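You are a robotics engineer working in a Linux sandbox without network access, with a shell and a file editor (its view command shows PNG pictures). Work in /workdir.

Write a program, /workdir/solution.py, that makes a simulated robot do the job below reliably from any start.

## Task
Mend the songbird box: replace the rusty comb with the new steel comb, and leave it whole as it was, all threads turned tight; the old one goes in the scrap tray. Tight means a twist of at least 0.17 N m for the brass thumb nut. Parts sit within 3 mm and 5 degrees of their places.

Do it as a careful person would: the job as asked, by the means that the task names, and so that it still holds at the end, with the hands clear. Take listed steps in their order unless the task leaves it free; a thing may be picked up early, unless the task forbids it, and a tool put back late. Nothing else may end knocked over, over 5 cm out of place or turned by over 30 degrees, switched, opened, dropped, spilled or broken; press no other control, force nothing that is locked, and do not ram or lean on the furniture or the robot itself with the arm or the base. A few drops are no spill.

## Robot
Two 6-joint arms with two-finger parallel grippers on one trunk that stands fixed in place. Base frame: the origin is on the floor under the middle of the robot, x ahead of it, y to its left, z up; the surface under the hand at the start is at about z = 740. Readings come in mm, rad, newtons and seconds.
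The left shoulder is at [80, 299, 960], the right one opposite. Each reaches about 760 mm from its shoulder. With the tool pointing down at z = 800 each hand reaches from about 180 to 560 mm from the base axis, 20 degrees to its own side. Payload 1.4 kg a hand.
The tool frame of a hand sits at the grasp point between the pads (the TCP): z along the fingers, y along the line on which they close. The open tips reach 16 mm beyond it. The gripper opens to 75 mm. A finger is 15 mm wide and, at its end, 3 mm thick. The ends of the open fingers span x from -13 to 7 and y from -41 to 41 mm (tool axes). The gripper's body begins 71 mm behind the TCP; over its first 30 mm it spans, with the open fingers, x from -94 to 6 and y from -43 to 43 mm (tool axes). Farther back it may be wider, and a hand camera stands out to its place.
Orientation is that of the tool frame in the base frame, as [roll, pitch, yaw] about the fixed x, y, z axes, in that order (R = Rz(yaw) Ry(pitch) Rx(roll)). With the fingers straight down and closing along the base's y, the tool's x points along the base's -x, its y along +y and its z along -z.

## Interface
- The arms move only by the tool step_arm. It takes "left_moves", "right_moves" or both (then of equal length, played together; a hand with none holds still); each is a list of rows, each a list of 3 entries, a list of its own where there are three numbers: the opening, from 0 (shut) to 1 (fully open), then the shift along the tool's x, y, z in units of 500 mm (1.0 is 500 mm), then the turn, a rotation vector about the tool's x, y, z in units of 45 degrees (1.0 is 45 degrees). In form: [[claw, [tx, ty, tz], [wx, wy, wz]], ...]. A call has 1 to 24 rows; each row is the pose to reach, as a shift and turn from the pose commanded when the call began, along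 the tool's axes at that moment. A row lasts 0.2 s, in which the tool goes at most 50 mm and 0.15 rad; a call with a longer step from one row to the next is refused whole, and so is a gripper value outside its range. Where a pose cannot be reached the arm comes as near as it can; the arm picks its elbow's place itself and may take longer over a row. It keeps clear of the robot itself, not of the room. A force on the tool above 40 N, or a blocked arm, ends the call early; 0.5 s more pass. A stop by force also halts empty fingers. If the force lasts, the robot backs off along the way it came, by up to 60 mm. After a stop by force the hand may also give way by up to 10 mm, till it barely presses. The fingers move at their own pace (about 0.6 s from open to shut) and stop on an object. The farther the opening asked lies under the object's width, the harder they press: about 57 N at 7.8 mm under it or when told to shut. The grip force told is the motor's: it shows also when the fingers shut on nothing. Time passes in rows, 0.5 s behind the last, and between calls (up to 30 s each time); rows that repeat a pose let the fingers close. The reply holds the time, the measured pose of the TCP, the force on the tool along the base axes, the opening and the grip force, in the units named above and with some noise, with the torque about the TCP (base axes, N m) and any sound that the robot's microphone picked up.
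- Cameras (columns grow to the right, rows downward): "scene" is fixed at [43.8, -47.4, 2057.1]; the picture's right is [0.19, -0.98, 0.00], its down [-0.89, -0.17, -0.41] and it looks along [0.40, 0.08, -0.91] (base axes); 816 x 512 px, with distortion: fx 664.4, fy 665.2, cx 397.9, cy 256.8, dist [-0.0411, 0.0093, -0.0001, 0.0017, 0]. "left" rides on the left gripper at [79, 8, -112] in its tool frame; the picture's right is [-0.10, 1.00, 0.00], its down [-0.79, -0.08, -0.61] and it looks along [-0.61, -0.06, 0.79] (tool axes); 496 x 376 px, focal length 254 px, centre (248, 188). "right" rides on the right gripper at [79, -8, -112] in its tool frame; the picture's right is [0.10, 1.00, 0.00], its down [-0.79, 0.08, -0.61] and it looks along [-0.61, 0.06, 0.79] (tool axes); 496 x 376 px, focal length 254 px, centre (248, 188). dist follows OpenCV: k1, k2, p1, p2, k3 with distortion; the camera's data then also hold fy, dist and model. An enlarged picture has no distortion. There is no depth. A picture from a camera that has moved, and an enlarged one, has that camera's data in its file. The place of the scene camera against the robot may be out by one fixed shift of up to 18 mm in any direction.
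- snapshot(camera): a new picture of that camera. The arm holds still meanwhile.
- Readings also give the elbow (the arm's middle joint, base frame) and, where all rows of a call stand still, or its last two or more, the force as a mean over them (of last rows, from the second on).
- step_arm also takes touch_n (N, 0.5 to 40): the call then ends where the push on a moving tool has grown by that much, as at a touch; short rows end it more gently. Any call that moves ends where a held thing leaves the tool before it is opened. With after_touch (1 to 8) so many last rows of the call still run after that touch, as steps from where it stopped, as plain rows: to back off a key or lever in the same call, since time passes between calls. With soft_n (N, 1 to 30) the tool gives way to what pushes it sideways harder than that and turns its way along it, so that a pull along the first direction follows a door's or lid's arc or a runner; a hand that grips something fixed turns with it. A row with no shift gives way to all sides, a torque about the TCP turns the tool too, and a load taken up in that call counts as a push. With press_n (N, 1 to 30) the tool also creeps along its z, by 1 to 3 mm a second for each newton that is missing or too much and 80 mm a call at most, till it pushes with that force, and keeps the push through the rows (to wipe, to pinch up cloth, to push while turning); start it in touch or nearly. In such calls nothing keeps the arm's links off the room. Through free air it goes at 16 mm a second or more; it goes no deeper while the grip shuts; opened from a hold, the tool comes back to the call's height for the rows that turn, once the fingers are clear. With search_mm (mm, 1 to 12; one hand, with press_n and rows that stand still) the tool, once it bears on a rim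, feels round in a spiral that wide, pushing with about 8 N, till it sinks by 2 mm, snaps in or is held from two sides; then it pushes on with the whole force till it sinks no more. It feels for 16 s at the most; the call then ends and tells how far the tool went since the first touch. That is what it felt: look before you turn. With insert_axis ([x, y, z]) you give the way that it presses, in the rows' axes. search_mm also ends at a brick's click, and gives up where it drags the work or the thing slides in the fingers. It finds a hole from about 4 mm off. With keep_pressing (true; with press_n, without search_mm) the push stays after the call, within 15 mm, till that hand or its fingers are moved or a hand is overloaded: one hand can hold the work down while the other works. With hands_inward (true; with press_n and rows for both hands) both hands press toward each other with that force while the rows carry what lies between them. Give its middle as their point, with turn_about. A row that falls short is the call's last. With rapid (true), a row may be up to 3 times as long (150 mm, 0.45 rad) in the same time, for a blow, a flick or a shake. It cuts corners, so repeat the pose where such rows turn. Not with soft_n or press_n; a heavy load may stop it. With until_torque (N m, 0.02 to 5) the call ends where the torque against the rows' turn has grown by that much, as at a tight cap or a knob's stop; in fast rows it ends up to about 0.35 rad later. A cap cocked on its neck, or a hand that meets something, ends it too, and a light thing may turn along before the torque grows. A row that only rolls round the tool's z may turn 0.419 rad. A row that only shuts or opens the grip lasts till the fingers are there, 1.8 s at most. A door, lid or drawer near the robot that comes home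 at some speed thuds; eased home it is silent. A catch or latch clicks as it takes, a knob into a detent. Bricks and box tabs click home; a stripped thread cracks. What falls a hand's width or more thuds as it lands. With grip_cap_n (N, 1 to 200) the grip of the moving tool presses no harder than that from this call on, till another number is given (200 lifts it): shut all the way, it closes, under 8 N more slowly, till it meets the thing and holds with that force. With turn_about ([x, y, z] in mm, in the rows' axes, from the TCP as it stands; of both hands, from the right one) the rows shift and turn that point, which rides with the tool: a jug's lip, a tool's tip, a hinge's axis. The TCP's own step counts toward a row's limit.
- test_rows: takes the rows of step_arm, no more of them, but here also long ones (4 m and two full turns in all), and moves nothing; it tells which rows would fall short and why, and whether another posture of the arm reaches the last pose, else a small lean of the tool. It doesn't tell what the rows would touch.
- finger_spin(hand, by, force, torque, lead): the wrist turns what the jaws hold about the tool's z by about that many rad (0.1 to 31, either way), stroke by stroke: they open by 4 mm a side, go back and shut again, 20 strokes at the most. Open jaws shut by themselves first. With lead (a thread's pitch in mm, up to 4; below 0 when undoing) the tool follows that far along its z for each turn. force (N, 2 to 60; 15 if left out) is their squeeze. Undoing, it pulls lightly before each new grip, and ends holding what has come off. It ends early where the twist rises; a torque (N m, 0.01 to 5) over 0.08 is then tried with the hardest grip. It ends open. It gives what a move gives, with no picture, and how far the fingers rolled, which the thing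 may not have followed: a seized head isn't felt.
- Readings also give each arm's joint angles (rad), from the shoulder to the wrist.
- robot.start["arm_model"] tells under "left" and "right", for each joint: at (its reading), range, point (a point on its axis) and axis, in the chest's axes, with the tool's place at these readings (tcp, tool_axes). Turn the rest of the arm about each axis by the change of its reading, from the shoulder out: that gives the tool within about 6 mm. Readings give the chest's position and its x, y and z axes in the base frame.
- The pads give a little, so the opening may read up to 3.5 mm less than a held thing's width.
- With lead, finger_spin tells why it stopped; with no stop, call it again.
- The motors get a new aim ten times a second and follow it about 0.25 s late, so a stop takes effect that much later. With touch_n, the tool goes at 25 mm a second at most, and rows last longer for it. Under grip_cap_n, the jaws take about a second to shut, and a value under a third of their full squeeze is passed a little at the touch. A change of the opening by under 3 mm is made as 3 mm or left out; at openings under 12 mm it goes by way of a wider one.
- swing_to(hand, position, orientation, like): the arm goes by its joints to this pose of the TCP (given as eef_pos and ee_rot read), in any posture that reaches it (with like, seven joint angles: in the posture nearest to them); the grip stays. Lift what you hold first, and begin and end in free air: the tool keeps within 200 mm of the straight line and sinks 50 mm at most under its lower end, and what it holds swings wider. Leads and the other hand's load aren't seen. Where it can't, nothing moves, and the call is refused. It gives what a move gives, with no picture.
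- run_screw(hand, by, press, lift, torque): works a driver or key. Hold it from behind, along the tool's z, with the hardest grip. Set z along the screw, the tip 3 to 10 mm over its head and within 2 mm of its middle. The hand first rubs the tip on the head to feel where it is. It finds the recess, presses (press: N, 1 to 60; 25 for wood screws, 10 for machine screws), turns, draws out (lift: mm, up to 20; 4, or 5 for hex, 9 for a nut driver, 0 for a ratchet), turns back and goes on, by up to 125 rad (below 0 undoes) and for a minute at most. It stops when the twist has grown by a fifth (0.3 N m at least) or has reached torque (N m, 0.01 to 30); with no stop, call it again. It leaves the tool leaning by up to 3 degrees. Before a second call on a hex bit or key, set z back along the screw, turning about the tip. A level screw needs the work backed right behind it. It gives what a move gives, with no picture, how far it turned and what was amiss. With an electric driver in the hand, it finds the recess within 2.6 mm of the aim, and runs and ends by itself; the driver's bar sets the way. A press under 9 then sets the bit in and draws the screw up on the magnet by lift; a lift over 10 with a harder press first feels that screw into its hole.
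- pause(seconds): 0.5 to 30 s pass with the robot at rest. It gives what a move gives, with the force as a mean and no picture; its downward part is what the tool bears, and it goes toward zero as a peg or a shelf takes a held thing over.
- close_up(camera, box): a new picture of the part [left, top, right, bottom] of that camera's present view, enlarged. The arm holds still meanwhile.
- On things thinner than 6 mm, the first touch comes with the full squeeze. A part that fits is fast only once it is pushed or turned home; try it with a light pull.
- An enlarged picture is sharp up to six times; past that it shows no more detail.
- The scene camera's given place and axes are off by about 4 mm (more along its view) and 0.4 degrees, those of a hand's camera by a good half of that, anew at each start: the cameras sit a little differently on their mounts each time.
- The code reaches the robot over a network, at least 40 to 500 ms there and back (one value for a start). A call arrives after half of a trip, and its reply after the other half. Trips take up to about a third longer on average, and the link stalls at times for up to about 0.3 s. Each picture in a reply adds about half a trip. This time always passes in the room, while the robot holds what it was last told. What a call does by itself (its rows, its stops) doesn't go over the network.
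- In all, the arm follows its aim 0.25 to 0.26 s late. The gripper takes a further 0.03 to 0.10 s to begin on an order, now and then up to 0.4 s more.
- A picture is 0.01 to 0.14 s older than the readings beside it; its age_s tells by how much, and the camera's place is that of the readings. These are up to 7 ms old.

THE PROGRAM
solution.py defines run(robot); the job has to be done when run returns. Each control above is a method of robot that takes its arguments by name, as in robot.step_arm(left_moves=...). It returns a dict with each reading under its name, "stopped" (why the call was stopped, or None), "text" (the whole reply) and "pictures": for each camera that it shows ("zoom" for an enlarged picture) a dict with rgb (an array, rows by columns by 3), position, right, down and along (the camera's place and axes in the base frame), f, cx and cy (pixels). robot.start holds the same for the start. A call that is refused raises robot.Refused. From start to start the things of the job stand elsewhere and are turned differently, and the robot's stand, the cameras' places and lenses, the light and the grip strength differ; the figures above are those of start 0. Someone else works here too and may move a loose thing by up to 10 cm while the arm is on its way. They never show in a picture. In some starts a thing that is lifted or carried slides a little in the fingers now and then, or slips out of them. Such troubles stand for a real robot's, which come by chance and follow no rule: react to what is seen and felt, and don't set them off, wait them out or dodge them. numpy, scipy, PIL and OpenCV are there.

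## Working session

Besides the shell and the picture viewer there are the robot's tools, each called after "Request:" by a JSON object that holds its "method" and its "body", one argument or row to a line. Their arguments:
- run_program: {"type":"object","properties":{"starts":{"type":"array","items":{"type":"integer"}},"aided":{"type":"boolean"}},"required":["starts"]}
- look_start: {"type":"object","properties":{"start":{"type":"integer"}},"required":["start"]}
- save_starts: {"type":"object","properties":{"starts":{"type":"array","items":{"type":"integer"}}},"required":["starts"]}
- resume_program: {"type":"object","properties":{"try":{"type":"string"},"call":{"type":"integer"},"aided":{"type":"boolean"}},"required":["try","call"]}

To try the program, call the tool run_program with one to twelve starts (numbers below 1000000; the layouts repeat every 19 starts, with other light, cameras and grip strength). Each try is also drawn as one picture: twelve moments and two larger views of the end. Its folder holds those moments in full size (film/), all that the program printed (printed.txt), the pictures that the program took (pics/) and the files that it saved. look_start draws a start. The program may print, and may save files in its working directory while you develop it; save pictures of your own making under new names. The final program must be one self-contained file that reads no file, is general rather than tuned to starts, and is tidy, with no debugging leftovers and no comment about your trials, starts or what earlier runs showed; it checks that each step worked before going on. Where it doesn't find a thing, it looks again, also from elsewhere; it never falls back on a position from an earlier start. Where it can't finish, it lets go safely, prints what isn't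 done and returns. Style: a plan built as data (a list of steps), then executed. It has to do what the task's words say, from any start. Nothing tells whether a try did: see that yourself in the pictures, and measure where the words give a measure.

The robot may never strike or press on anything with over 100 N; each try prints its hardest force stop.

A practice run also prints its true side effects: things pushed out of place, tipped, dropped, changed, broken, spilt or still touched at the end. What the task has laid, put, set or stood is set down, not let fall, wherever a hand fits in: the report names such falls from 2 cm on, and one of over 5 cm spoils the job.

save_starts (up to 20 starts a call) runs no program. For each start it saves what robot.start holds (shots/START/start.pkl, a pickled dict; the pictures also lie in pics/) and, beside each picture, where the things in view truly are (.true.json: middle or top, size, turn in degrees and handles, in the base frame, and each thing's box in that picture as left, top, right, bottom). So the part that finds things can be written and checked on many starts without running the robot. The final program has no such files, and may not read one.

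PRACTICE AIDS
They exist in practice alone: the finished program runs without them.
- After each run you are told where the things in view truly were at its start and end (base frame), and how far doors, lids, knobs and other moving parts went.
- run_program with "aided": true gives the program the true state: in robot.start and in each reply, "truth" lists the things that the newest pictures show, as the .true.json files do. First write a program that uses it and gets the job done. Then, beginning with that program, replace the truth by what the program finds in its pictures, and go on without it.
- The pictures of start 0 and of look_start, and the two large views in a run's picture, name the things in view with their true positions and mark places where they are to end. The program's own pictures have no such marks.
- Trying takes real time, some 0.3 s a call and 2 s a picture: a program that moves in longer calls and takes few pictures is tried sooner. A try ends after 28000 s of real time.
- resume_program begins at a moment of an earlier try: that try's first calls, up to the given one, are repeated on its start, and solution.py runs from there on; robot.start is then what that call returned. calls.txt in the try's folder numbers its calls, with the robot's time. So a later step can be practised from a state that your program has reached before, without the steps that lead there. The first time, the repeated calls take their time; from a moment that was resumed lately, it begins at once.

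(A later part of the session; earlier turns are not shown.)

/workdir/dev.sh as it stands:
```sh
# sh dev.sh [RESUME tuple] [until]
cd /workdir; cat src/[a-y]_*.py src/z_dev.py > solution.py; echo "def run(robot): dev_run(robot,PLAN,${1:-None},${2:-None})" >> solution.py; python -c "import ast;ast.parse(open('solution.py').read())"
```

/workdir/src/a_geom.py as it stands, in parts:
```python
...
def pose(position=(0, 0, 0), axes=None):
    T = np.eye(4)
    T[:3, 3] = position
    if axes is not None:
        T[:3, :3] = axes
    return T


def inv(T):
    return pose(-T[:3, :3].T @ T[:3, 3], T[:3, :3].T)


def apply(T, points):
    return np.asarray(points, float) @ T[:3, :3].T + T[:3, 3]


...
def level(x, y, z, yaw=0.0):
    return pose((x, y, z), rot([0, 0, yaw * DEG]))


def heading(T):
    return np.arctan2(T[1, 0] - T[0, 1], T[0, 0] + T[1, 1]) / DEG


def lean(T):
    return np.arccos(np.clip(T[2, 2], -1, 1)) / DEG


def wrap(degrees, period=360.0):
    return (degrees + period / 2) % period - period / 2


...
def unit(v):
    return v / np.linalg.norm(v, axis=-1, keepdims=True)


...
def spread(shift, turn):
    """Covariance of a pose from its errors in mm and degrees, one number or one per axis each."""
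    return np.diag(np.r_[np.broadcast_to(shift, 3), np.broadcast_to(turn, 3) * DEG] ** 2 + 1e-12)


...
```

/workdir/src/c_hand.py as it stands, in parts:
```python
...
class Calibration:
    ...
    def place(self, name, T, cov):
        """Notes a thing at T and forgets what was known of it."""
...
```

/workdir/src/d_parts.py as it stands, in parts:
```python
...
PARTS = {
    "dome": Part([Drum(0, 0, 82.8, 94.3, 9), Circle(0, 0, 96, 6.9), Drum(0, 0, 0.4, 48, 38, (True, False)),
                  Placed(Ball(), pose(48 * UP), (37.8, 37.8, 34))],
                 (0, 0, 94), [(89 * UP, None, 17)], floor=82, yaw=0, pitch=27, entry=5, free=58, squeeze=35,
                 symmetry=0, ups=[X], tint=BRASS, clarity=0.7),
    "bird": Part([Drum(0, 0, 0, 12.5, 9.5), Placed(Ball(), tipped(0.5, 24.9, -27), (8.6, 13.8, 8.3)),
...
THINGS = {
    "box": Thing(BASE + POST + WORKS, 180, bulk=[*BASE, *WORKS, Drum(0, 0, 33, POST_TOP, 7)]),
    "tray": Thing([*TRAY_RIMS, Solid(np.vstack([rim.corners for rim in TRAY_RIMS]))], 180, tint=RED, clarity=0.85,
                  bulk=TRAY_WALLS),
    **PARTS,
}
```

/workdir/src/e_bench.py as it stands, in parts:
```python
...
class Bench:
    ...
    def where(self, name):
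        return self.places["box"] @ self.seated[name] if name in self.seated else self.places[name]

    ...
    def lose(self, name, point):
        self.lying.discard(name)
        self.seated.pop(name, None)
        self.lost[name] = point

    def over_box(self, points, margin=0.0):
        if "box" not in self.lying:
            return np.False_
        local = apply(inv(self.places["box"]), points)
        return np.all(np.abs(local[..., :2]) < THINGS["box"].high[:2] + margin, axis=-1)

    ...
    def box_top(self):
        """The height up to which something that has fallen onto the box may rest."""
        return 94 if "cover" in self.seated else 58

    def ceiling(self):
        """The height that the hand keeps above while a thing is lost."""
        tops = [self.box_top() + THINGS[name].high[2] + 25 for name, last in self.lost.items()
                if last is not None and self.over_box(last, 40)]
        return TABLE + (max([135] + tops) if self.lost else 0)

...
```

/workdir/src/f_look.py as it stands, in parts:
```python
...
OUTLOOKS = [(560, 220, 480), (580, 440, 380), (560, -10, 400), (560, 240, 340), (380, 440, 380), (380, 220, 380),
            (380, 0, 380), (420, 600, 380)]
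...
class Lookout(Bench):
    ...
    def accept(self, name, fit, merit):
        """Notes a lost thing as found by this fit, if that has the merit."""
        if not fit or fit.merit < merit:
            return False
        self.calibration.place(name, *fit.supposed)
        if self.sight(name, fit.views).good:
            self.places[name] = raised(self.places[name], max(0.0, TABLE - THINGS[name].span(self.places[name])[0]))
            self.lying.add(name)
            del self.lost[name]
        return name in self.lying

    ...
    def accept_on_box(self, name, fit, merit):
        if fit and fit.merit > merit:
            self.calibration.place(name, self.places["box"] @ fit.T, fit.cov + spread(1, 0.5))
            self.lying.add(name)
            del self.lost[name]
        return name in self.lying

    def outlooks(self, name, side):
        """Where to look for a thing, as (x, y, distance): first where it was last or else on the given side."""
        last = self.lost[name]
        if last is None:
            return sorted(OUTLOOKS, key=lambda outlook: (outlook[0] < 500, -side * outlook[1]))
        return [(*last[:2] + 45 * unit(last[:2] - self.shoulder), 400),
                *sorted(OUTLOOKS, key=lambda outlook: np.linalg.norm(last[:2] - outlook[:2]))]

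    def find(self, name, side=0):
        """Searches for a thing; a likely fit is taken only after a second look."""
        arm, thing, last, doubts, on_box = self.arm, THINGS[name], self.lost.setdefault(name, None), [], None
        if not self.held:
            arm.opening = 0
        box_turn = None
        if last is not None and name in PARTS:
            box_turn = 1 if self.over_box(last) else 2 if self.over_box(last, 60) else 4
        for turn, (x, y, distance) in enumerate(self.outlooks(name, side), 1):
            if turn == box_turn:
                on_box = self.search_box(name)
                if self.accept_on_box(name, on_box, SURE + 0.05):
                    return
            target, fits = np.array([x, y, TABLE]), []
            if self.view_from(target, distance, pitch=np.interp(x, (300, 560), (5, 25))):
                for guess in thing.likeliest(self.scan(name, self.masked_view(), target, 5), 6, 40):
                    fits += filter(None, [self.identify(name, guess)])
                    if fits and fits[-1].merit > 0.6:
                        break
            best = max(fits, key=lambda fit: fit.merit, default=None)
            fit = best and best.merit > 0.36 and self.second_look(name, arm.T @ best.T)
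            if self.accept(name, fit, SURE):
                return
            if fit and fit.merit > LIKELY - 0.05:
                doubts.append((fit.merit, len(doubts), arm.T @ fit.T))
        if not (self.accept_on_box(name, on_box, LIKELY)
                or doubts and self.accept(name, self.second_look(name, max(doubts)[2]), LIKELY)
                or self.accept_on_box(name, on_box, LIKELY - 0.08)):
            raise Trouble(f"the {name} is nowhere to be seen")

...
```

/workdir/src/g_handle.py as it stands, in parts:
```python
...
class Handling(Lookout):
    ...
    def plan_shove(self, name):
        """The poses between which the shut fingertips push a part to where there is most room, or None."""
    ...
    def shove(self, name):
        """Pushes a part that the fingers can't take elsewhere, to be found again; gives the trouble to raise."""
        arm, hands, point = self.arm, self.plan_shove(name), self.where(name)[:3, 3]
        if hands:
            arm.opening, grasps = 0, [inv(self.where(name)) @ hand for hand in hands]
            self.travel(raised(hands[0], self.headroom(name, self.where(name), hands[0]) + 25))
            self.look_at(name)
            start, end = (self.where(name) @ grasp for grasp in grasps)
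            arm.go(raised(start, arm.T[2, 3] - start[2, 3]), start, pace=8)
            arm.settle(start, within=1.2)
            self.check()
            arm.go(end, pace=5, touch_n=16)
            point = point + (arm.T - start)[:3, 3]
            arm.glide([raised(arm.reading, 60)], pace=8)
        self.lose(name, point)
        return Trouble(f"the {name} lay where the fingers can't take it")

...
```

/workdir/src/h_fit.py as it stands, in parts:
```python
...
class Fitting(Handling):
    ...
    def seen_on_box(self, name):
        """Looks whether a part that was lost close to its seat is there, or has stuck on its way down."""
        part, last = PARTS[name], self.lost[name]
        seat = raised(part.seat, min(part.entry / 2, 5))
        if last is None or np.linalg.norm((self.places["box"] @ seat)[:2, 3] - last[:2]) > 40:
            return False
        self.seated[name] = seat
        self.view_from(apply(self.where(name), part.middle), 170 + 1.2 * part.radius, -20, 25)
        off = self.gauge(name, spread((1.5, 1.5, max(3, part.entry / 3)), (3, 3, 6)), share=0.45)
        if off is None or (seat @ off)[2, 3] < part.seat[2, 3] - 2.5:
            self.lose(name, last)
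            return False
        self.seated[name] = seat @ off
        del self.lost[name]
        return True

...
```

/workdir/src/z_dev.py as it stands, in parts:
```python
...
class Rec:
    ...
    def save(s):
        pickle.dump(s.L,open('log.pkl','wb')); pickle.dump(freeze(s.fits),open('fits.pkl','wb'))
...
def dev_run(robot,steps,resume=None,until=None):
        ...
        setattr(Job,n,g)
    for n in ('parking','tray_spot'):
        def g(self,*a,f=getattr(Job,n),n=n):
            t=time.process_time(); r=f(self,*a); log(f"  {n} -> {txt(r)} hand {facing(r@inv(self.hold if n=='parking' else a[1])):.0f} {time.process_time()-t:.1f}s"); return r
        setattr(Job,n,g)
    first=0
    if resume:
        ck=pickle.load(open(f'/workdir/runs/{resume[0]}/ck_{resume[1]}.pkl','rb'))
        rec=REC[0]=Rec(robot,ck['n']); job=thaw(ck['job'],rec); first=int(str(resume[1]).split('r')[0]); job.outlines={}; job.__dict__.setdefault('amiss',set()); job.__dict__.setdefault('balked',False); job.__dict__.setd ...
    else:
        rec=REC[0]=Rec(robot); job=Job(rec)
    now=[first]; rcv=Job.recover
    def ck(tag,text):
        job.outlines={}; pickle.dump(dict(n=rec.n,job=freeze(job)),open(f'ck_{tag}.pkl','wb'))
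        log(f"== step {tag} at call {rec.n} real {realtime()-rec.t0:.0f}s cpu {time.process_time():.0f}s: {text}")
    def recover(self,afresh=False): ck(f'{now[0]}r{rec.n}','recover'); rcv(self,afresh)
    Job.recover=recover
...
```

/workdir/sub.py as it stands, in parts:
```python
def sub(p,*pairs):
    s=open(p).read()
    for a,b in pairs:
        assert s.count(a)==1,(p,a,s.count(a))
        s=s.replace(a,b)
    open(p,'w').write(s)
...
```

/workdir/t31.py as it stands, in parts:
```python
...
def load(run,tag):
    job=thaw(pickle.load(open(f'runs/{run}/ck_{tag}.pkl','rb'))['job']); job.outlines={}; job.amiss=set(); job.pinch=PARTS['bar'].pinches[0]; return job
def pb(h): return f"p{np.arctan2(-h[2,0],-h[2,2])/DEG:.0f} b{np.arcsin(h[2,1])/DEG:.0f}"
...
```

```bash
cd /workdir && for r in 037 033 032; do for d in runs/${r}_start*; do echo $d start $(stat -c %y $d/solution.py | cut -c12-19) pics $(stat -c %y $d/pics | cut -c12-19) n=$(ls $d/pics | wc -l) printed $(stat -c %y $d/printed.txt 2>/dev/null| cut -c12-19) dir $(stat -c %y $d | cut -c12-19) $(test -f $d/calls.txt && echo calls); done; done; ls -la runs/037_start152/.link | head; ls runs/037_start152/.link | wc -l; ps aux | head -20
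```

```text
runs/037_start150 start 21:53:22 pics 23:02:35 n=476 printed 23:02:38 dir 23:03:27 calls
runs/037_start151 start 21:53:22 pics 22:54:53 n=510 printed 22:54:58 dir 22:55:45 calls
runs/037_start152 start 21:54:26 pics 22:39:47 n=468 printed 22:35:39 dir 21:54:27
runs/037_start153 start 21:52:18 pics 23:06:57 n=708 printed 23:07:01 dir 23:07:52 calls
runs/037_start154 start 21:52:19 pics 22:57:58 n=624 printed 22:58:03 dir 22:58:51 calls
runs/037_start155 start 21:54:22 pics 23:11:39 n=844 printed 23:11:43 dir 23:12:36 calls
runs/037_start156 start 21:53:19 pics 22:39:54 n=784 printed 22:39:19 dir 21:53:19
runs/037_start157 start 21:54:21 pics 22:39:53 n=848 printed 22:31:38 dir 21:54:21
runs/037_start158 start 21:54:25 pics 23:07:40 n=1048 printed 23:07:45 dir 23:08:36 calls
runs/037_start159 start 21:52:19 pics 22:58:10 n=576 printed 22:58:15 dir 22:59:07 calls
runs/037_start160 start 21:52:19 pics 22:52:55 n=446 printed 22:52:59 dir 22:53:50 calls
runs/037_start161 start 21:53:18 pics 22:40:07 n=794 printed 21:55:46 dir 21:53:19
runs/033_start10 start 04:45:46 pics 05:11:57 n=360 printed 05:09:29 dir 05:09:29
runs/033_start11 start 04:46:17 pics 05:10:43 n=472 printed 05:10:36 dir 05:10:36
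runs/033_start12 start 04:45:44 pics 05:46:25 n=414 printed 05:46:43 dir 05:47:33 calls
runs/033_start13 start 04:45:09 pics 05:10:43 n=354 printed 05:06:31 dir 05:06:31
runs/033_start14 start 04:45:09 pics 05:51:30 n=610 printed 05:51:35 dir 05:52:19 calls
runs/033_start15 start 04:46:14 pics 06:39:34 n=2246 printed 06:39:50 dir 06:41:05 calls
runs/033_start17 start 04:45:43 pics 05:41:52 n=692 printed 05:42:13 dir 05:42:59 calls
runs/033_start18 start 04:45:44 pics 05:10:42 n=554 printed 05:09:45 dir 05:09:45
runs/033_start8 start 04:45:09 pics 05:10:36 n=490 printed 05:10:25 dir 05:10:25
runs/033_start9 start 04:45:09 pics 05:05:26 n=246 printed 05:05:31 dir 05:06:01 calls
runs/032_start138 start 03:47:39 pics 04:29:34 n=1048 printed 04:29:37 dir 04:30:24 calls
runs/032_start139 start 03:46:28 pics 04:23:40 n=434 printed 04:23:43 dir 04:24:29 calls
runs/032_start140 start 03:47:42 pics 04:31:39 n=560 printed 04:31:43 dir 04:32:31 calls
runs/032_start141 start 03:47:07 pics 04:21:09 n=548 printed 04:21:13 dir 04:21:55 calls
runs/032_start142 start 03:47:47 pics 04:25:14 n=1064 printed 04:25:17 dir 04:25:57 calls
runs/032_start143 start 03:47:04 pics 04:32:42 n=696 printed 04:32:45 dir 04:33:33 calls
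runs/032_start144 start 03:46:26 pics 04:02:02 n=280 printed 04:03:49 dir 04:04:23 calls
runs/032_start145 start 03:46:25 pics 04:28:15 n=956 printed 04:28:19 dir 04:29:06 calls
runs/032_start146 start 03:46:21 pics 04:18:38 n=396 printed 04:18:42 dir 04:19:20 calls
runs/032_start147 start 03:47:43 pics 04:35:39 n=646 printed 04:35:42 dir 04:36:32 calls
runs/032_start148 start 03:47:04 pics 04:32:26 n=966 printed 04:32:30 dir 04:33:19 calls
runs/032_start149 start 03:47:01 pics 04:25:44 n=894 printed 04:25:48 dir 04:26:28 calls
total 5168
drwxr-xr-x 2 agent agent 36864 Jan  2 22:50 .
drwxr-xr-x 4 agent agent  4096 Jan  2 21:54 ..
-rw-r--r-- 1 agent agent  3100 Jan  1  1970 answer0
-rw-r--r-- 1 agent agent  1675 Jan  1  1970 answer1
-rw-r--r-- 1 agent agent  1663 Jan  1  1970 answer10
-rw-r--r-- 1 agent agent  1665 Jan  1  1970 answer100
-rw-r--r-- 1 agent agent  1823 Jan  1  1970 answer101
-rw-r--r-- 1 agent agent  1677 Jan  1  1970 answer102
-rw-r--r-- 1 agent agent    86 Jan  1  1970 answer103
1282
USER       PID %CPU %MEM    VSZ   RSS TTY      STAT START   TIME COMMAND
root         1  0.4  0.3  67656 15252 ?        S<Ll Jan01   8:44 /process_api --firecracker-init --addr 0.0.0.0:2024 --max-ws-buffer-size 32768 --block-local-connections --log-vsock-port 5002 --control-vsock-port 5001 --listen-vsock-port 2024 --tcp-readiness-only --auth-required
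root         2  0.0  0.0      0     0 ?        S    Jan01   0:00 [kthreadd]
root         3  0.0  0.0      0     0 ?        S    Jan01   0:00 [pool_workqueue_release]
root         4  0.0  0.0      0     0 ?        I<   Jan01   0:00 [kworker/R-rcu_gp]
root         5  0.0  0.0      0     0 ?        I<   Jan01   0:00 [kworker/R-sync_wq]
root         6  0.0  0.0      0     0 ?        I<   Jan01   0:00 [kworker/R-kvfree_rcu_reclaim]
root         7  0.0  0.0      0     0 ?        I<   Jan01   0:00 [kworker/R-slub_flushwq]
root         8  0.0  0.0      0     0 ?        I<   Jan01   0:00 [kworker/R-netns]
root        10  0.0  0.0      0     0 ?        I<   Jan01   0:00 [kworker/0:0H-kblockd]
root        13  0.0  0.0      0     0 ?        I<   Jan01   0:00 [kworker/R-mm_percpu_wq]
root        14  0.0  0.0      0     0 ?        S    Jan01   0:01 [ksoftirqd/0]
root        15  0.0  0.0      0     0 ?        I    Jan01   0:25 [rcu_preempt]
root        16  0.0  0.0      0     0 ?        S    Jan01   0:00 [rcu_exp_par_gp_kthread_worker/0]
root        17  0.0  0.0      0     0 ?        S    Jan01   0:00 [rcu_exp_gp_kthread_worker]
root        18  0.0  0.0      0     0 ?        S    Jan01   0:00 [migration/0]
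root        19  0.0  0.0      0     0 ?        I<   Jan01   0:00 [kworker/R-vmap_drain]
root        20  0.0  0.0      0     0 ?        I<   Jan01   0:00 [kworker/R-vmap_drain_helpers]
root        21  0.0  0.0      0     0 ?        S    Jan01   0:00 [cpuhp/0]
root        22  0.0  0.0      0     0 ?        S    Jan01   0:00 [cpuhp/1]
```

```bash
cd /workdir; grep -n "lose(\|\.lost" src/*.py | cut -c1-170
```

```text
src/e_bench.py:38:        self.lying, self.lost = set(), {}
src/e_bench.py:48:    def lose(self, name, point):
src/e_bench.py:51:        self.lost[name] = point
src/e_bench.py:69:        tops = [self.box_top() + THINGS[name].high[2] + 25 for name, last in self.lost.items()
src/e_bench.py:71:        return TABLE + (max([135] + tops) if self.lost else 0)
src/e_bench.py:132:            self.lose(name, (arm.T @ self.hold)[:3, 3])
src/f_look.py:71:            self.lose(name, self.places[name][:3, 3])
src/f_look.py:125:        rests = thing.rests[:1] if self.lost[name] is None else thing.rests
src/f_look.py:167:        hypotheses, count = [(guess, ASKEW)] * (name in PARTS), 4 if self.lost[name] is None else 8
src/f_look.py:185:        middle, last = apply(T, THINGS[name].middle), self.lost.pop(name)
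src/f_look.py:192:            self.lose(name, last)
src/f_look.py:203:            del self.lost[name]
src/f_look.py:270:            del self.lost[name]
src/f_look.py:275:        last = self.lost[name]
src/f_look.py:283:        arm, thing, last, doubts, on_box = self.arm, THINGS[name], self.lost.setdefault(name, None), [], None
src/g_handle.py:49:            self.lose(name, self.where(name)[:3, 3])
src/g_handle.py:172:        self.lose(name, point)
src/g_handle.py:238:            self.lose(name, apply(left, PARTS[name].middle))
src/h_fit.py:110:            self.lose(name, self.where(name)[:3, 3])
src/h_fit.py:117:        part, last = PARTS[name], self.lost[name]
src/h_fit.py:125:            self.lose(name, last)
src/h_fit.py:128:        del self.lost[name]
src/y_plan.py:80:            self.lose(name, self.where(name)[:3, 3])
src/y_plan.py:105:        for name in sorted(self.lost, key=list(THINGS).index):
```

```bash
cd /workdir && python - <<'E'
from sub import *
sub('src/e_bench.py',
("""    def lose(self, name, point):
        self.lying.discard(name)
        self.seated.pop(name, None)
        self.lost[name] = point
""","""    def lose(self, name, last):
        \"\"\"Notes that a thing is lost, with the pose that it had last (None if it has not been seen yet).\"\"\"
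        self.lying.discard(name)
        self.seated.pop(name, None)
        self.lost[name] = last

    def lost_near_box(self, name, margin):
        return self.lost[name] is not None and self.over_box(self.lost[name][:3, 3], margin)

    def turned_as_before(self, name, T):
        \"\"\"Of the poses in which a lost thing looks as it does at T, the one nearest to its last.\"\"\"
        last, symmetry = self.lost[name], THINGS[name].symmetry
        if last is None or lean(T) > 25:
            return T
        turn = heading(inv(T) @ last)
        return T @ level(0, 0, 0, turn - wrap(turn, symmetry) if symmetry else turn)
"""),
("""        tops = [self.box_top() + THINGS[name].high[2] + 25 for name, last in self.lost.items()
                if last is not None and self.over_box(last, 40)]
""","""        tops = [self.box_top() + THINGS[name].high[2] + 25 for name in self.lost if self.lost_near_box(name, 40)]
"""),
("self.lose(name, (arm.T @ self.hold)[:3, 3])","self.lose(name, arm.T @ self.hold)"))
sub('src/f_look.py',
("self.lose(name, self.places[name][:3, 3])","self.lose(name, self.places[name])"),
("""        self.calibration.place(name, *fit.supposed)
""","""        T, cov = fit.supposed
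        self.calibration.place(name, self.turned_as_before(name, T), cov)
"""),
("""            self.calibration.place(name, self.places["box"] @ fit.T, fit.cov + spread(1, 0.5))
""","""            self.calibration.place(name, self.turned_as_before(name, self.places["box"] @ fit.T), spread(1.2, 1))
"""),
("""        last = self.lost[name]
        if last is None:
            return sorted(OUTLOOKS, key=lambda outlook: (outlook[0] < 500, -side * outlook[1]))
        return [(*last[:2] + 45 * unit(last[:2] - self.shoulder), 400),
                *sorted(OUTLOOKS, key=lambda outlook: np.linalg.norm(last[:2] - outlook[:2]))]
""","""        if self.lost[name] is None:
            return sorted(OUTLOOKS, key=lambda outlook: (outlook[0] < 500, -side * outlook[1]))
        last = apply(self.lost[name], THINGS[name].middle)[:2]
        return [(*last + 45 * unit(last - self.shoulder), 400),
                *sorted(OUTLOOKS, key=lambda outlook: np.linalg.norm(last - outlook[:2]))]
"""),
("""            box_turn = 1 if self.over_box(last) else 2 if self.over_box(last, 60) else 4
""","""            box_turn = 1 if self.lost_near_box(name, 0) else 2 if self.lost_near_box(name, 60) else 4
"""))
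sub('src/g_handle.py',
("self.lose(name, self.where(name)[:3, 3])","self.lose(name, self.where(name))"),
("arm, hands, point = self.arm, self.plan_shove(name), self.where(name)[:3, 3]","arm, hands, last = self.arm, self.plan_shove(name), self.where(name)"),
("point = point + (arm.T - start)[:3, 3]","last = pose((arm.T - start)[:3, 3]) @ last"),
("self.lose(name, point)","self.lose(name, last)"),
("self.lose(name, apply(left, PARTS[name].middle))","self.lose(name, left)"))
sub('src/h_fit.py',
("self.lose(name, self.where(name)[:3, 3])","self.lose(name, self.where(name))"),
("""np.linalg.norm((self.places["box"] @ seat)[:2, 3] - last[:2]) > 40""","""np.linalg.norm((self.places["box"] @ seat - last)[:2, 3]) > 40"""))
sub('src/y_plan.py',("self.lose(name, self.where(name)[:3, 3])","self.lose(name, self.where(name))"))
sub('src/z_dev.py',("job.outlines={}; job.__dict__.setdefault('amiss'","job.outlines={}; job.lost={n:p if p is None or np.ndim(p)==2 else pose(p) for n,p in job.lost.items()}; job.__dict__.setdefault('amiss'"))
sub('t31.py',("job.outlines={}; job.amiss","job.outlines={}; job.lost={n:p if p is None or np.ndim(p)==2 else pose(p) for n,p in job.lost.items()}; job.amiss"))
E
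sh dev.sh; python - <<'E'
from t31 import *
j=load('035_start14','12')
for name,h0,h in (('cover',-90,85),('cover',-90,-60),('dome',-100,30),('bar',170,-5),('bird',10,170)):
    j.lost[name]=level(400,0,800,h0); print(name,h0,h,'->',round(heading(j.turned_as_before(name,level(400,0,740,h)))))
print(j.ceiling(), j.outlooks('cover',0)[:2])
E
```

```text
cover -90 85 -> -95
cover -90 -60 -> -60
dome -100 30 -> -100
bar 170 -5 -> 175
bird 10 170 -> 170
875.0 [(np.float64(433.7377802023303), np.float64(-29.778552466821587), 400), (380, 0, 380)]
```

Request:
{"method": "run_program", "body": {
  "starts": [152,153,157,161,162,163,164,165]
}}

```text
start 152: the program ran to its end; ended at 1568 s after 856 calls; force stops 0; side effects: none; picture: runs/038_start152/film.png
truly, at the start (base frame, mm): songbird box middle [530.0, 190.0, 800.0], turned -90.0 degrees; steel comb middle [621.0, 390.0, 752.0], turned -130.0 degrees; walnut cover middle [530.0, 190.0, 808.0], turned -90.0 degrees; clear dome middle [530.0, 190.0, 882.0], turned -90.0 degrees; yellow bird middle [530.0, 194.0, 871.0], turned -90.0 degrees; scrap tray top [592.0, -16.0, 744.0], turned -95.0 degrees; scrap tray middle [592.0, -16.0, 751.0], turned -95.0 degrees
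truly, at the end (base frame, mm): songbird box middle [529.0, 191.0, 800.0], turned -90.0 degrees; walnut cover middle [529.0, 190.0, 808.0], turned -90.0 degrees; clear dome middle [530.0, 190.0, 882.0], turned -89.0 degrees; yellow bird middle [529.0, 195.0, 871.0], turned -88.0 degrees; rusty comb middle [590.0, -15.0, 750.0], turned -121.0 degrees; scrap tray top [592.0, -16.0, 744.0], turned -95.0 degrees; spares board middle [611.0, 437.0, 746.0], turned -94.0 degrees
unscrew the near nut: the near nut slipped out of the fingers
done

start 153: the program ran to its end; ended at 1224 s after 709 calls; force stops 0; side effects: none; picture: runs/038_start153/film.png
truly, at the start (base frame, mm): songbird box middle [530.0, 140.0, 800.0], turned -90.0 degrees; steel comb middle [655.0, 306.0, 746.0], turned 74.0 degrees; walnut cover middle [530.0, 140.0, 808.0], turned -90.0 degrees; clear dome middle [530.0, 140.0, 882.0], turned -90.0 degrees; yellow bird middle [530.0, 144.0, 871.0], turned -90.0 degrees; scrap tray top [610.0, -45.0, 744.0], turned -93.0 degrees; spares board middle [573.0, 370.0, 746.0], turned -110.0 degrees; scrap tray middle [610.0, -45.0, 751.0], turned -93.0 degrees
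truly, at the end (base frame, mm): songbird box middle [530.0, 140.0, 800.0], turned -90.0 degrees; walnut cover middle [529.0, 140.0, 808.0], turned -90.0 degrees; clear dome middle [530.0, 141.0, 882.0], turned -89.0 degrees; yellow bird middle [530.0, 144.0, 871.0], turned -87.0 degrees; rusty comb middle [605.0, -39.0, 750.0], turned -122.0 degrees; scrap tray top [610.0, -45.0, 744.0], turned -93.0 degrees; spares board middle [569.0, 371.0, 746.0], turned -112.0 degrees
done

start 157: the program ran to its end; ended at 1524 s after 998 calls; force stops 0; side effects: none; picture: runs/038_start157/film.png
truly, at the start (base frame, mm): songbird box middle [480.0, 190.0, 800.0], turned -90.0 degrees; steel comb middle [610.0, 407.0, 752.0], turned -10.0 degrees; walnut cover middle [480.0, 190.0, 808.0], turned -90.0 degrees; clear dome middle [480.0, 190.0, 882.0], turned -90.0 degrees; yellow bird middle [480.0, 194.0, 871.0], turned -90.0 degrees; scrap tray top [551.0, -12.0, 744.0], turned -86.0 degrees; scrap tray middle [551.0, -12.0, 751.0], turned -86.0 degrees; spares board middle [572.0, 435.0, 746.0], turned -102.0 degrees
truly, at the end (base frame, mm): songbird box middle [480.0, 190.0, 800.0], turned -90.0 degrees; walnut cover middle [479.0, 191.0, 808.0], turned -90.0 degrees; clear dome middle [480.0, 190.0, 882.0], turned -90.0 degrees; yellow bird middle [480.0, 194.0, 871.0], turned -88.0 degrees; rusty comb middle [552.0, -11.0, 750.0], turned -123.0 degrees; scrap tray top [551.0, -12.0, 744.0], turned -86.0 degrees; spares board middle [572.0, 436.0, 746.0], turned -102.0 degrees
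put the bar on: the bar is not where it was
put the dome on: the dome is not where it was
done

start 161: the program ran to its end; ended at 1178 s after 890 calls; force stops 0; side effects: none; picture: runs/038_start161/film.png
truly, at the start (base frame, mm): songbird box middle [480.0, 240.0, 800.0], turned -90.0 degrees; steel comb middle [636.0, 504.0, 752.0], turned 59.0 degrees; walnut cover middle [480.0, 240.0, 808.0], turned -90.0 degrees; clear dome middle [480.0, 240.0, 882.0], turned -90.0 degrees; yellow bird middle [480.0, 244.0, 871.0], turned -90.0 degrees; scrap tray top [567.0, 57.0, 744.0], turned -102.0 degrees; scrap tray middle [567.0, 57.0, 751.0], turned -102.0 degrees; spares board middle [587.0, 465.0, 746.0], turned -114.0 degrees
truly, at the end (base frame, mm): songbird box middle [480.0, 240.0, 800.0], turned -90.0 degrees; walnut cover middle [478.0, 240.0, 808.0], turned -90.0 degrees; clear dome middle [479.0, 240.0, 882.0], turned -90.0 degrees; yellow bird middle [479.0, 244.0, 871.0], turned -88.0 degrees; rusty comb middle [567.0, 56.0, 750.0], turned -115.0 degrees; scrap tray top [567.0, 57.0, 744.0], turned -102.0 degrees; spares board middle [587.0, 465.0, 746.0], turned -114.0 degrees
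done

start 162: the program ran to its end; ended at 1144 s after 662 calls; force stops 0; side effects: none; picture: runs/038_start162/film.png
truly, at the start (base frame, mm): songbird box middle [530.0, 140.0, 800.0], turned -90.0 degrees; steel comb middle [597.0, 347.0, 756.0], turned 83.0 degrees; walnut cover middle [530.0, 140.0, 808.0], turned -90.0 degrees; clear dome middle [530.0, 140.0, 882.0], turned -90.0 degrees; yellow bird middle [530.0, 144.0, 871.0], turned -90.0 degrees; scrap tray top [601.0, -75.0, 744.0], turned -95.0 degrees; scrap tray middle [601.0, -75.0, 751.0], turned -95.0 degrees
truly, at the end (base frame, mm): songbird box middle [530.0, 140.0, 800.0], turned -90.0 degrees; walnut cover middle [528.0, 141.0, 808.0], turned -90.0 degrees; clear dome middle [529.0, 141.0, 882.0], turned -90.0 degrees; yellow bird middle [530.0, 144.0, 871.0], turned -89.0 degrees; rusty comb middle [601.0, -76.0, 750.0], turned -125.0 degrees; scrap tray top [601.0, -75.0, 744.0], turned -95.0 degrees; spares board middle [617.0, 362.0, 746.0], turned -95.0 degrees
done

start 163: the program ran to its end; ended at 1323 s after 658 calls; force stops 0; side effects: none; picture: runs/038_start163/film.png
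truly, at the start (base frame, mm): songbird box middle [530.0, 190.0, 800.0], turned -90.0 degrees; steel comb middle [642.0, 402.0, 758.0], turned 101.0 degrees; walnut cover middle [530.0, 190.0, 808.0], turned -90.0 degrees; clear dome middle [530.0, 190.0, 882.0], turned -90.0 degrees; yellow bird middle [530.0, 194.0, 871.0], turned -90.0 degrees; scrap tray top [593.0, -24.0, 744.0], turned -99.0 degrees; scrap tray middle [593.0, -24.0, 751.0], turned -99.0 degrees; spares board middle [632.0, 410.0, 746.0], turned -93.0 degrees
truly, at the end (base frame, mm): songbird box middle [530.0, 191.0, 800.0], turned -90.0 degrees; walnut cover middle [529.0, 190.0, 808.0], turned -90.0 degrees; clear dome middle [530.0, 190.0, 882.0], turned -90.0 degrees; yellow bird middle [530.0, 194.0, 871.0], turned -88.0 degrees; rusty comb middle [592.0, -22.0, 750.0], turned -122.0 degrees; scrap tray top [593.0, -24.0, 744.0], turned -99.0 degrees; spares board middle [632.0, 410.0, 746.0], turned -93.0 degrees
done

start 164: the program ran to its end; ended at 1529 s after 938 calls; force stops 0; side effects: none; picture: runs/038_start164/film.png
truly, at the start (base frame, mm): songbird box middle [480.0, 240.0, 800.0], turned -90.0 degrees; steel comb middle [583.0, 485.0, 752.0], turned 157.0 degrees; walnut cover middle [480.0, 240.0, 808.0], turned -90.0 degrees; clear dome middle [480.0, 240.0, 882.0], turned -90.0 degrees; yellow bird middle [480.0, 244.0, 871.0], turned -90.0 degrees; scrap tray top [557.0, 21.0, 744.0], turned -79.0 degrees; scrap tray middle [557.0, 21.0, 751.0], turned -79.0 degrees; spares board middle [527.0, 449.0, 746.0], turned -104.0 degrees
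truly, at the end (base frame, mm): songbird box middle [480.0, 241.0, 800.0], turned -90.0 degrees; walnut cover middle [479.0, 240.0, 808.0], turned -90.0 degrees; clear dome middle [480.0, 239.0, 882.0], turned -90.0 degrees; yellow bird middle [480.0, 244.0, 871.0], turned -88.0 degrees; rusty comb middle [556.0, 24.0, 750.0], turned -119.0 degrees; scrap tray top [557.0, 21.0, 744.0], turned -79.0 degrees; spares board middle [525.0, 450.0, 746.0], turned -104.0 degrees
unscrew the far nut: the far nut is not where it was
unscrew the far nut: the far nut is not where it was
unscrew the far nut: the far nut is not where it was
unscrew the far nut: the far nut is not where it was
unscrew the far nut: the far nut is not where it was
unscrew the far nut: the far nut is not where it was
unscrew the far nut: the far nut is not where it was
turn the far nut on tight: the far nut is not where it was
done

start 165: the program ran to its end; ended at 1082 s after 625 calls; force stops 0; side effects: none; picture: runs/038_start165/film.png
truly, at the start (base frame, mm): songbird box middle [530.0, 140.0, 800.0], turned -90.0 degrees; steel comb middle [576.0, 364.0, 756.0], turned -18.0 degrees; walnut cover middle [530.0, 140.0, 808.0], turned -90.0 degrees; clear dome middle [530.0, 140.0, 882.0], turned -90.0 degrees; yellow bird middle [530.0, 144.0, 871.0], turned -90.0 degrees; scrap tray top [605.0, -73.0, 744.0], turned -76.0 degrees; spares board middle [615.0, 370.0, 746.0], turned -98.0 degrees; scrap tray middle [605.0, -73.0, 751.0], turned -76.0 degrees
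truly, at the end (base frame, mm): songbird box middle [530.0, 141.0, 800.0], turned -90.0 degrees; walnut cover middle [529.0, 141.0, 808.0], turned -90.0 degrees; clear dome middle [530.0, 141.0, 882.0], turned -90.0 degrees; yellow bird middle [530.0, 145.0, 871.0], turned -89.0 degrees; rusty comb middle [602.0, -72.0, 750.0], turned -125.0 degrees; scrap tray top [605.0, -73.0, 744.0], turned -76.0 degrees; spares board middle [615.0, 370.0, 746.0], turned -98.0 degrees
done
```

```bash
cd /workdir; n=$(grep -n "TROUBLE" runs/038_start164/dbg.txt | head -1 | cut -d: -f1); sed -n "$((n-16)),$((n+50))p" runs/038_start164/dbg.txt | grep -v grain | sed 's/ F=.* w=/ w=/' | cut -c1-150
```

```text
#236 21r  t=439 p=[504.9, 292.7, 826.4] w=23.0 
#237 5r  t=441 p=[503.2, 292.3, 833.7] w=23.0 
#238 3r  t=442 p=[502.9, 292.3, 845.5] w=23.0 
  inspect far nut fit47 pic[87] share=0.88 n=212 d=[ 0.21  0.41 -0.14 -0.04 -0.13 -0.  ]
  tray_spot -> (566,44,744,-28|0) hand -28 0.0s
  tray_spot -> (566,44,744,-28|0) hand -28 0.0s
  parking -> (470,480,740,-96|0) hand -6 0.5s
#240 23r  t=448 p=[474.6, 472.3, 785.3] w=23.0 
  inspect far nut fit48 pic[88] share=0.72 n=213 d=[-0.08 -0.59  0.75  0.33 -0.1   0.  ]
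#242 3r  t=450 p=[474.1, 473.3, 766.5] w=23.0 
#243 6r  t=451 p=[474.2, 472.9, 764.4] w=23.0 
  lower [] -> 5.798974902752889
#244 4r  t=453 p=[474.4, 472.6, 765.2] w=23.0 
#245 3r  t=454 p=[474.3, 472.9, 765.1] w=33.8 
#246 5r  t=456 p=[473.3, 471.7, 784.9] w=33.8 
  sight far nut fit49 pic[89] share=0.26 n=248 d=[ 1.03  5.38  0.71  0.02 -0.01 -0.1 ]
!! TROUBLE unscrew the far nut the far nut is not where it was 
== step 8r247 at call 247 real 980s cpu 55s: recover
#248 2r  t=457 p=[473.3, 471.5, 784.8] w=33.8 
#249 3r  t=458 p=[473.6, 471.9, 785.3] w=45.0 
#250 9r  t=461 p=[472.4, 471.4, 840.7] w=45.0 
#251 13r  t=464 p=[376.3, 446.1, 956.9] w=0.0 
    guess False (474,483,754,0|180) -> (470,481,763,154|179) 0.35 28 302
    guess True (474,483,740,0|0) -> (474,482,741,-0|0) 0.38 19 191
    guess False (474,483,740,0|0) -> (470,481,745,0|1) 0.55 47 194
    guess True (477,483,754,0|180) -> (476,483,754,67|180) 0.25 1 293
    guess False (477,483,754,0|180) -> (470,481,763,150|179) 0.34 26 302
    guess True (478,484,752,25|90) -> (481,485,752,21|90) 0.27 8 192
    guess False (478,484,752,25|90) -> (476,484,755,22|77) 0.37 20 195
    guess True (517,469,752,-4|90) -> (516,470,752,-4|90) -0.24 -1 181
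    guess False (517,469,752,-4|90) -> (519,469,753,-11|118) -0.43 2 209
    guess True (478,490,752,53|90) -> (481,489,753,43|90) 0.23 2 202
    guess False (478,490,752,53|90) -> (476,486,753,41|79) 0.22 1 194
    guess True (482,479,752,-18|90) -> (482,479,752,-9|90) 0.25 1 202
    guess False (482,479,752,-18|90) -> (478,481,752,-3|74) 0.16 1 193
    guess True (461,476,752,-152|90) -> (463,475,752,-147|90) 0.27 5 297
    guess False (461,476,752,-152|90) -> (459,477,760,-161|102) 0.31 15 309
    guess True (472,480,752,-67|90) -> (472,480,752,-61|90) 0.24 2 206
    guess False (472,480,752,-67|90) -> (472,480,753,-62|98) 0.26 1 220
    guess False (677,389,752,90|90) -> (678,389,753,87|88) -0.44 2 228
    guess True (673,371,752,-88|90) -> (685,371,753,-93|90) -0.69 -3 164
    guess False (673,371,752,-88|90) -> (677,371,757,-94|93) -0.51 2 229
    guess True (703,388,752,88|90) -> (694,388,752,88|90) -0.59 8 188
    guess False (703,388,752,88|90) -> (702,388,751,87|88) -0.33 14 214
    guess True (713,388,752,95|90) -> (694,389,751,89|90) -0.59 7 186
    guess False (713,388,752,95|90) -> (711,387,750,88|88) -0.37 12 219
    guess True (697,388,752,81|90) -> (698,388,752,87|90) -0.60 7 189
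    guess False (697,388,752,81|90) -> (700,388,754,87|88) -0.33 15 214
    guess True (697,384,752,-95|90) -> (689,384,752,-92|90) -0.57 -1 186
    guess False (697,384,752,-95|90) -> (698,384,754,-88|98) -0.32 3 221
    guess True (671,373,740,0|0) -> (669,373,740,-0|0) -0.76 -10 163
    guess False (671,373,740,0|0) -> (670,372,739,-0|3) -0.72 -7 168
    guess True (729,373,752,-74|90) -> (730,373,752,-76|90) -0.76 1 166
    guess False (729,373,752,-74|90) -> (728,372,751,-76|92) -0.75 -1 167
    guess True (716,383,752,-102|90) -> (689,384,751,-93|90) -0.58 -2 169
    guess False (716,383,752,-102|90) -> (711,384,745,-87|98) -0.32 4 220
    guess False (727,386,752,90|90) -> (725,387,752,88|88) -0.49 6 216
    guess True (700,388,752,88|90) -> (700,388,752,88|90) -0.61 10 188
    guess False (700,388,752,88|90) -> (701,388,751,87|88) -0.31 16 216
    guess True (672,371,752,-88|90) -> (687,370,753,-93|90) -0.68 -3 163
    guess False (672,371,752,-88|90) -> (676,371,757,-94|93) -0.52 -0 229
    guess True (714,388,752,95|90) -> (704,388,752,88|90) -0.59 10 186
    guess False (714,388,752,95|90) -> (712,387,753,88|88) -0.41 11 219
    guess True (670,373,740,0|0) -> (673,373,740,-0|0) -0.78 -9 161
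    guess False (670,373,740,0|0) -> (669,372,739,-0|7) -0.72 -5 172
    guess True (737,368,752,-95|90) -> (702,384,751,-91|90) -0.66 -3 159
    guess False (737,368,752,-95|90) -> (740,368,753,-93|93) -0.43 10 201
```

```bash
cd /workdir && grep -n "TROUBLE\|lower\|parking\|sight far nut\|== step 1[34]" runs/038_start164/dbg.txt | sed -n '/far nut fit49/,$p' | cut -c1-130 | head -70; python - <<'E'
import glob
from PIL import Image
fs=sorted(f for f in glob.glob('runs/038_start164/pics/*.png') if not f.split('/')[-1].startswith('000_'))
print(len(fs), fs[89:93])
ims=[Image.open(f).convert('RGB').resize((496,376)) for f in fs[89:92]]
W=Image.new('RGB',(496*3,376)); [W.paste(im,(496*i,0)) for i,im in enumerate(ims)]; W.save('v/a.png')
E
```

```text
309:  sight far nut fit49 pic[89] share=0.26 n=248 d=[ 1.03  5.38  0.71  0.02 -0.01 -0.1 ]
310:!! TROUBLE unscrew the far nut the far nut is not where it was 
436:  sight far nut fit50 pic[97] share=0.66 n=192 d=[-0.71 -6.18  6.49  0.93  0.71  0.08]
438:  sight far nut fit51 pic[98] share=0.69 n=335 d=[ 1.49  0.26  0.19 -0.42 -0.21  0.14]
440:  sight far nut fit52 pic[99] share=0.64 n=355 d=[-0.34 -0.25 -0.3  -0.18 -0.08 -0.  ]
442:  sight far nut fit53 pic[100] share=0.63 n=364 d=[ 0.13 -0.21  0.09 -0.05 -0.06  0.  ]
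452:  parking -> (470,480,740,-111|0) hand -6 0.5s
457:  lower [] -> 5.955717330374341
461:  sight far nut fit56 pic[103] share=0.22 n=250 d=[-0.27  5.08  0.54 -0.   -0.03 -0.07]
462:!! TROUBLE unscrew the far nut the far nut is not where it was 
588:  sight far nut fit57 pic[111] share=0.69 n=194 d=[ 0.17 -1.23  1.79  0.49 -0.05  0.01]
590:  sight far nut fit58 pic[112] share=0.62 n=335 d=[ 1.64  0.64  0.63 -0.5  -0.44  0.09]
592:  sight far nut fit59 pic[113] share=0.60 n=356 d=[ 0.35  0.12 -0.68 -0.05 -0.19  0.  ]
594:  sight far nut fit60 pic[114] share=0.60 n=365 d=[-0.28  0.29 -0.05  0.09 -0.04 -0.01]
603:  parking -> (470,480,740,-126|0) hand -6 0.5s
608:  lower [] -> 6.041365148111026
612:  sight far nut fit63 pic[117] share=0.21 n=250 d=[-1.59  4.22  1.14 -0.03 -0.   -0.06]
613:!! TROUBLE unscrew the far nut the far nut is not where it was 
739:  sight far nut fit64 pic[125] share=0.64 n=194 d=[ 2.48 -4.53  6.86  0.22  1.04  0.04]
741:  sight far nut fit65 pic[126] share=0.62 n=335 d=[ 0.14  0.53  0.02 -0.3  -0.3   0.02]
743:  sight far nut fit66 pic[127] share=0.61 n=356 d=[-0.41 -0.94 -0.34 -0.02 -0.12 -0.  ]
745:  sight far nut fit67 pic[128] share=0.61 n=367 d=[ 0.3   0.53  0.25 -0.01 -0.1   0.  ]
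753:  parking -> (470,480,740,-141|0) hand -6 0.5s
758:  lower [] -> 5.776330229272389
762:  sight far nut fit70 pic[131] share=0.23 n=251 d=[-2.61  3.85  0.7  -0.02 -0.02 -0.05]
763:!! TROUBLE unscrew the far nut the far nut is not where it was 
889:  sight far nut fit71 pic[139] share=0.70 n=194 d=[ 2.92 -3.81  6.45  0.49  0.81  0.04]
891:  sight far nut fit72 pic[140] share=0.62 n=340 d=[ 0.21  0.36  0.5  -0.59 -0.18  0.04]
893:  sight far nut fit73 pic[141] share=0.60 n=359 d=[ 0.5  -0.11 -0.2  -0.03 -0.16  0.01]
895:  sight far nut fit74 pic[142] share=0.59 n=363 d=[-0.01  0.07  0.1   0.01 -0.06 -0.  ]
905:  parking -> (470,480,740,-157|0) hand -6 0.6s
910:  lower [] -> 5.767972792154296
914:  sight far nut fit77 pic[145] share=0.27 n=247 d=[-3.55  3.81  0.74 -0.03 -0.01 -0.06]
915:!! TROUBLE unscrew the far nut the far nut is not where it was 
1041:  sight far nut fit78 pic[153] share=0.69 n=193 d=[ 4.1  -2.08  6.47  0.24  0.94  0.02]
1043:  sight far nut fit79 pic[154] share=0.60 n=339 d=[ 0.08 -0.52  0.35 -0.35 -0.41 -0.02]
1045:  sight far nut fit80 pic[155] share=0.58 n=359 d=[ 0.15  0.09  0.05  0.02 -0.16  0.  ]
1047:  sight far nut fit81 pic[156] share=0.57 n=365 d=[ 0.21 -0.49 -0.16 -0.01 -0.06  0.01]
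1056:  parking -> (470,480,740,-171|0) hand -6 0.6s
1061:  lower [] -> 5.6974951254619555
1065:  sight far nut fit84 pic[159] share=0.26 n=253 d=[-4.91  2.28  0.21  0.01  0.02 -0.05]
1066:!! TROUBLE unscrew the far nut the far nut is not where it was 
1192:  sight far nut fit85 pic[167] share=0.66 n=192 d=[ 5.08 -1.22  6.7  -0.61  0.9   0.03]
1194:  sight far nut fit86 pic[168] share=0.63 n=335 d=[ 0.39  1.44 -0.11 -0.01 -0.59  0.08]
1196:  sight far nut fit87 pic[169] share=0.59 n=355 d=[-0.38  0.4   0.29  0.13 -0.08  0.  ]
1198:  sight far nut fit88 pic[170] share=0.55 n=365 d=[ 0.08 -0.69  0.27  0.05  0.05  0.01]
1208:  parking -> (470,480,740,174|0) hand -6 0.5s
1213:  lower [] -> 5.669949346509725
1217:  sight far nut fit91 pic[173] share=0.28 n=252 d=[-3.95  0.38  1.04 -0.01 -0.03 -0.03]
1218:!! TROUBLE unscrew the far nut the far nut is not where it was 
1344:  sight far nut fit92 pic[181] share=0.74 n=194 d=[ 5.31 -0.58  6.62 -0.55  0.86  0.03]
1346:  sight far nut fit93 pic[182] share=0.63 n=336 d=[ 0.55  0.16 -0.17 -0.06 -0.58  0.02]
1348:  sight far nut fit94 pic[183] share=0.60 n=359 d=[-0.15  0.01  0.55  0.03 -0.16  0.  ]
1350:  sight far nut fit95 pic[184] share=0.57 n=366 d=[-0.02  0.19 -0.04  0.04 -0.08  0.01]
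1359:  parking -> (470,480,740,159|0) hand -6 0.6s
1364:  lower [] -> 5.772981640522403
1368:  sight far nut fit98 pic[187] share=0.33 n=253 d=[-4.21 -0.8   0.96 -0.    0.   -0.03]
1384:  parking -> (370,540,740,38|0) hand 38 0.8s
1389:  lower [] -> -0.13292173398599516
1422:  lower [] -> -0.9446877183851257
1442:  parking -> (284,357,740,104|0) hand -76 0.5s
1448:  lower [] -> -1.399341656350657
1486:  lower [] -> 0.3408065748981244
1523:  lower [] -> -0.7750212830023884
1529:== step 13 at call 624 real 1948s cpu 203s: turn the far nut on tight
1531:  sight far nut fit137 pic[235] share=0.27 n=327 d=[ 3.13  0.79 -1.12  0.02 -0.06  0.01]
1532:!! TROUBLE turn the far nut on tight the far nut is not where it was 
1533:== step 13r626 at call 626 real 1953s cpu 203s: recover
1658:  sight far nut fit138 pic[243] share=0.69 n=194 d=[ 4.86  1.16  6.13 -0.77  0.6   0.02]
1660:  sight far nut fit139 pic[244] share=0.61 n=340 d=[ 0.16  0.9   0.94  0.08 -0.74  0.05]
320 ['runs/038_start164/pics/280_zoom.png', 'runs/038_start164/pics/282_zoom.png', 'runs/038_start164/pics/288_zoom.png', 'runs/038_start164/pics/294_left.png']
```

View /workdir/v/a.png

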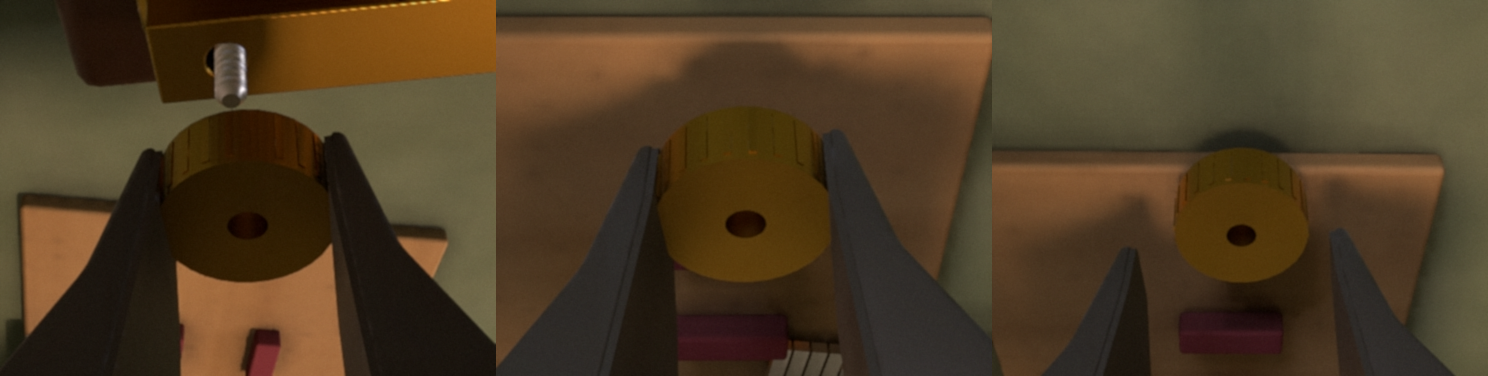

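```bash
cd /workdir && python - <<'E'
import glob,re,collections,numpy as np
R=collections.defaultdict(list)
for f in sorted(glob.glob('runs/03[0-8]_start*/dbg.txt')):
    pend=None; what=None
    for l in open(f):
        m=re.match(r'  (parking|tray_spot) -> \((.*?)\|(\d+)\)',l)
        if m: pend=(m[1],int(m[3]))
        m=re.match(r'  inspect (.*) fit',l)
        if m: what=m[1]
        if 'peck' in l: pend=None
        m=re.match(r'  lower \[\] -> (\S+)',l)
        if m and pend: R[(what,pend[0],pend[1]>3)].append((float(m[1]),f[5:17])); pend=None
for k,v in sorted(R.items()):
    x=np.array([a for a,_ in v]); print(k,len(x),np.percentile(x,[0,10,50,90,100]).round(1),[(round(a,1),b) for a,b in v if a>2.8 and '164' not in b][:6])
E
```

```text
('bar', 'parking', False) 63 [-3.8 -1.6  6.2 13.1 18.1] [(18.1, '033_start13/'), (8.8, '033_start13/'), (6.2, '033_start13/'), (11.7, '033_start14/'), (12.0, '033_start14/'), (8.2, '033_start14/')]
('bird', 'parking', False) 37 [-4.3 -1.4 -0.2  1.7  1.9] []
('bird', 'parking', True) 5 [-0.   0.4  2.2 20.1 28.3] [(28.3, '030_start4/d'), (7.8, '030_start4/d')]
('cover', 'parking', False) 39 [-1.5 -0.4  1.   2.8  3.8] [(3.8, '030_start3/d'), (3.1, '032_start145'), (3.0, '033_start12/')]
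('dome', 'parking', False) 37 [-1.   0.4  1.4  4.   6.3] [(5.1, '030_start5/d'), (5.3, '032_start138'), (6.3, '032_start145'), (3.4, '032_start149'), (4.9, '038_start157')]
('dome', 'parking', True) 2 [-0.7 -0.2  1.8  3.8  4.3] [(4.3, '030_start7/d')]
('far nut', 'parking', False) 46 [-0.8 -0.2  0.8  5.8  6. ] [(3.1, '032_start146'), (6.0, '033_start12/'), (5.5, '033_start12/'), (5.8, '033_start12/'), (4.1, '033_start17/')]
('far nut', 'parking', True) 6 [-1.5 -1.   1.   2.7  3.2] [(3.2, '032_start147')]
('near nut', 'parking', False) 36 [-1.4 -0.2  0.6  1.5  2.7] []
('near nut', 'parking', True) 11 [2.2 2.2 3.  7.  7.4] [(3.3, '030_start1/d'), (7.0, '030_start1/d'), (3.3, '030_start6/d'), (7.4, '030_start6/d'), (3.0, '038_start152'), (3.1, '038_start152')]
('rusty comb', 'parking', True) 2 [0.9 0.9 1.  1.2 1.2] []
('rusty comb', 'tray_spot', False) 27 [-2.5 -1.9 -1.1  0.3  1.1] []
('steel comb', 'parking', False) 17 [-3.4 -2.6 -0.7  0.5  0.7] []
```

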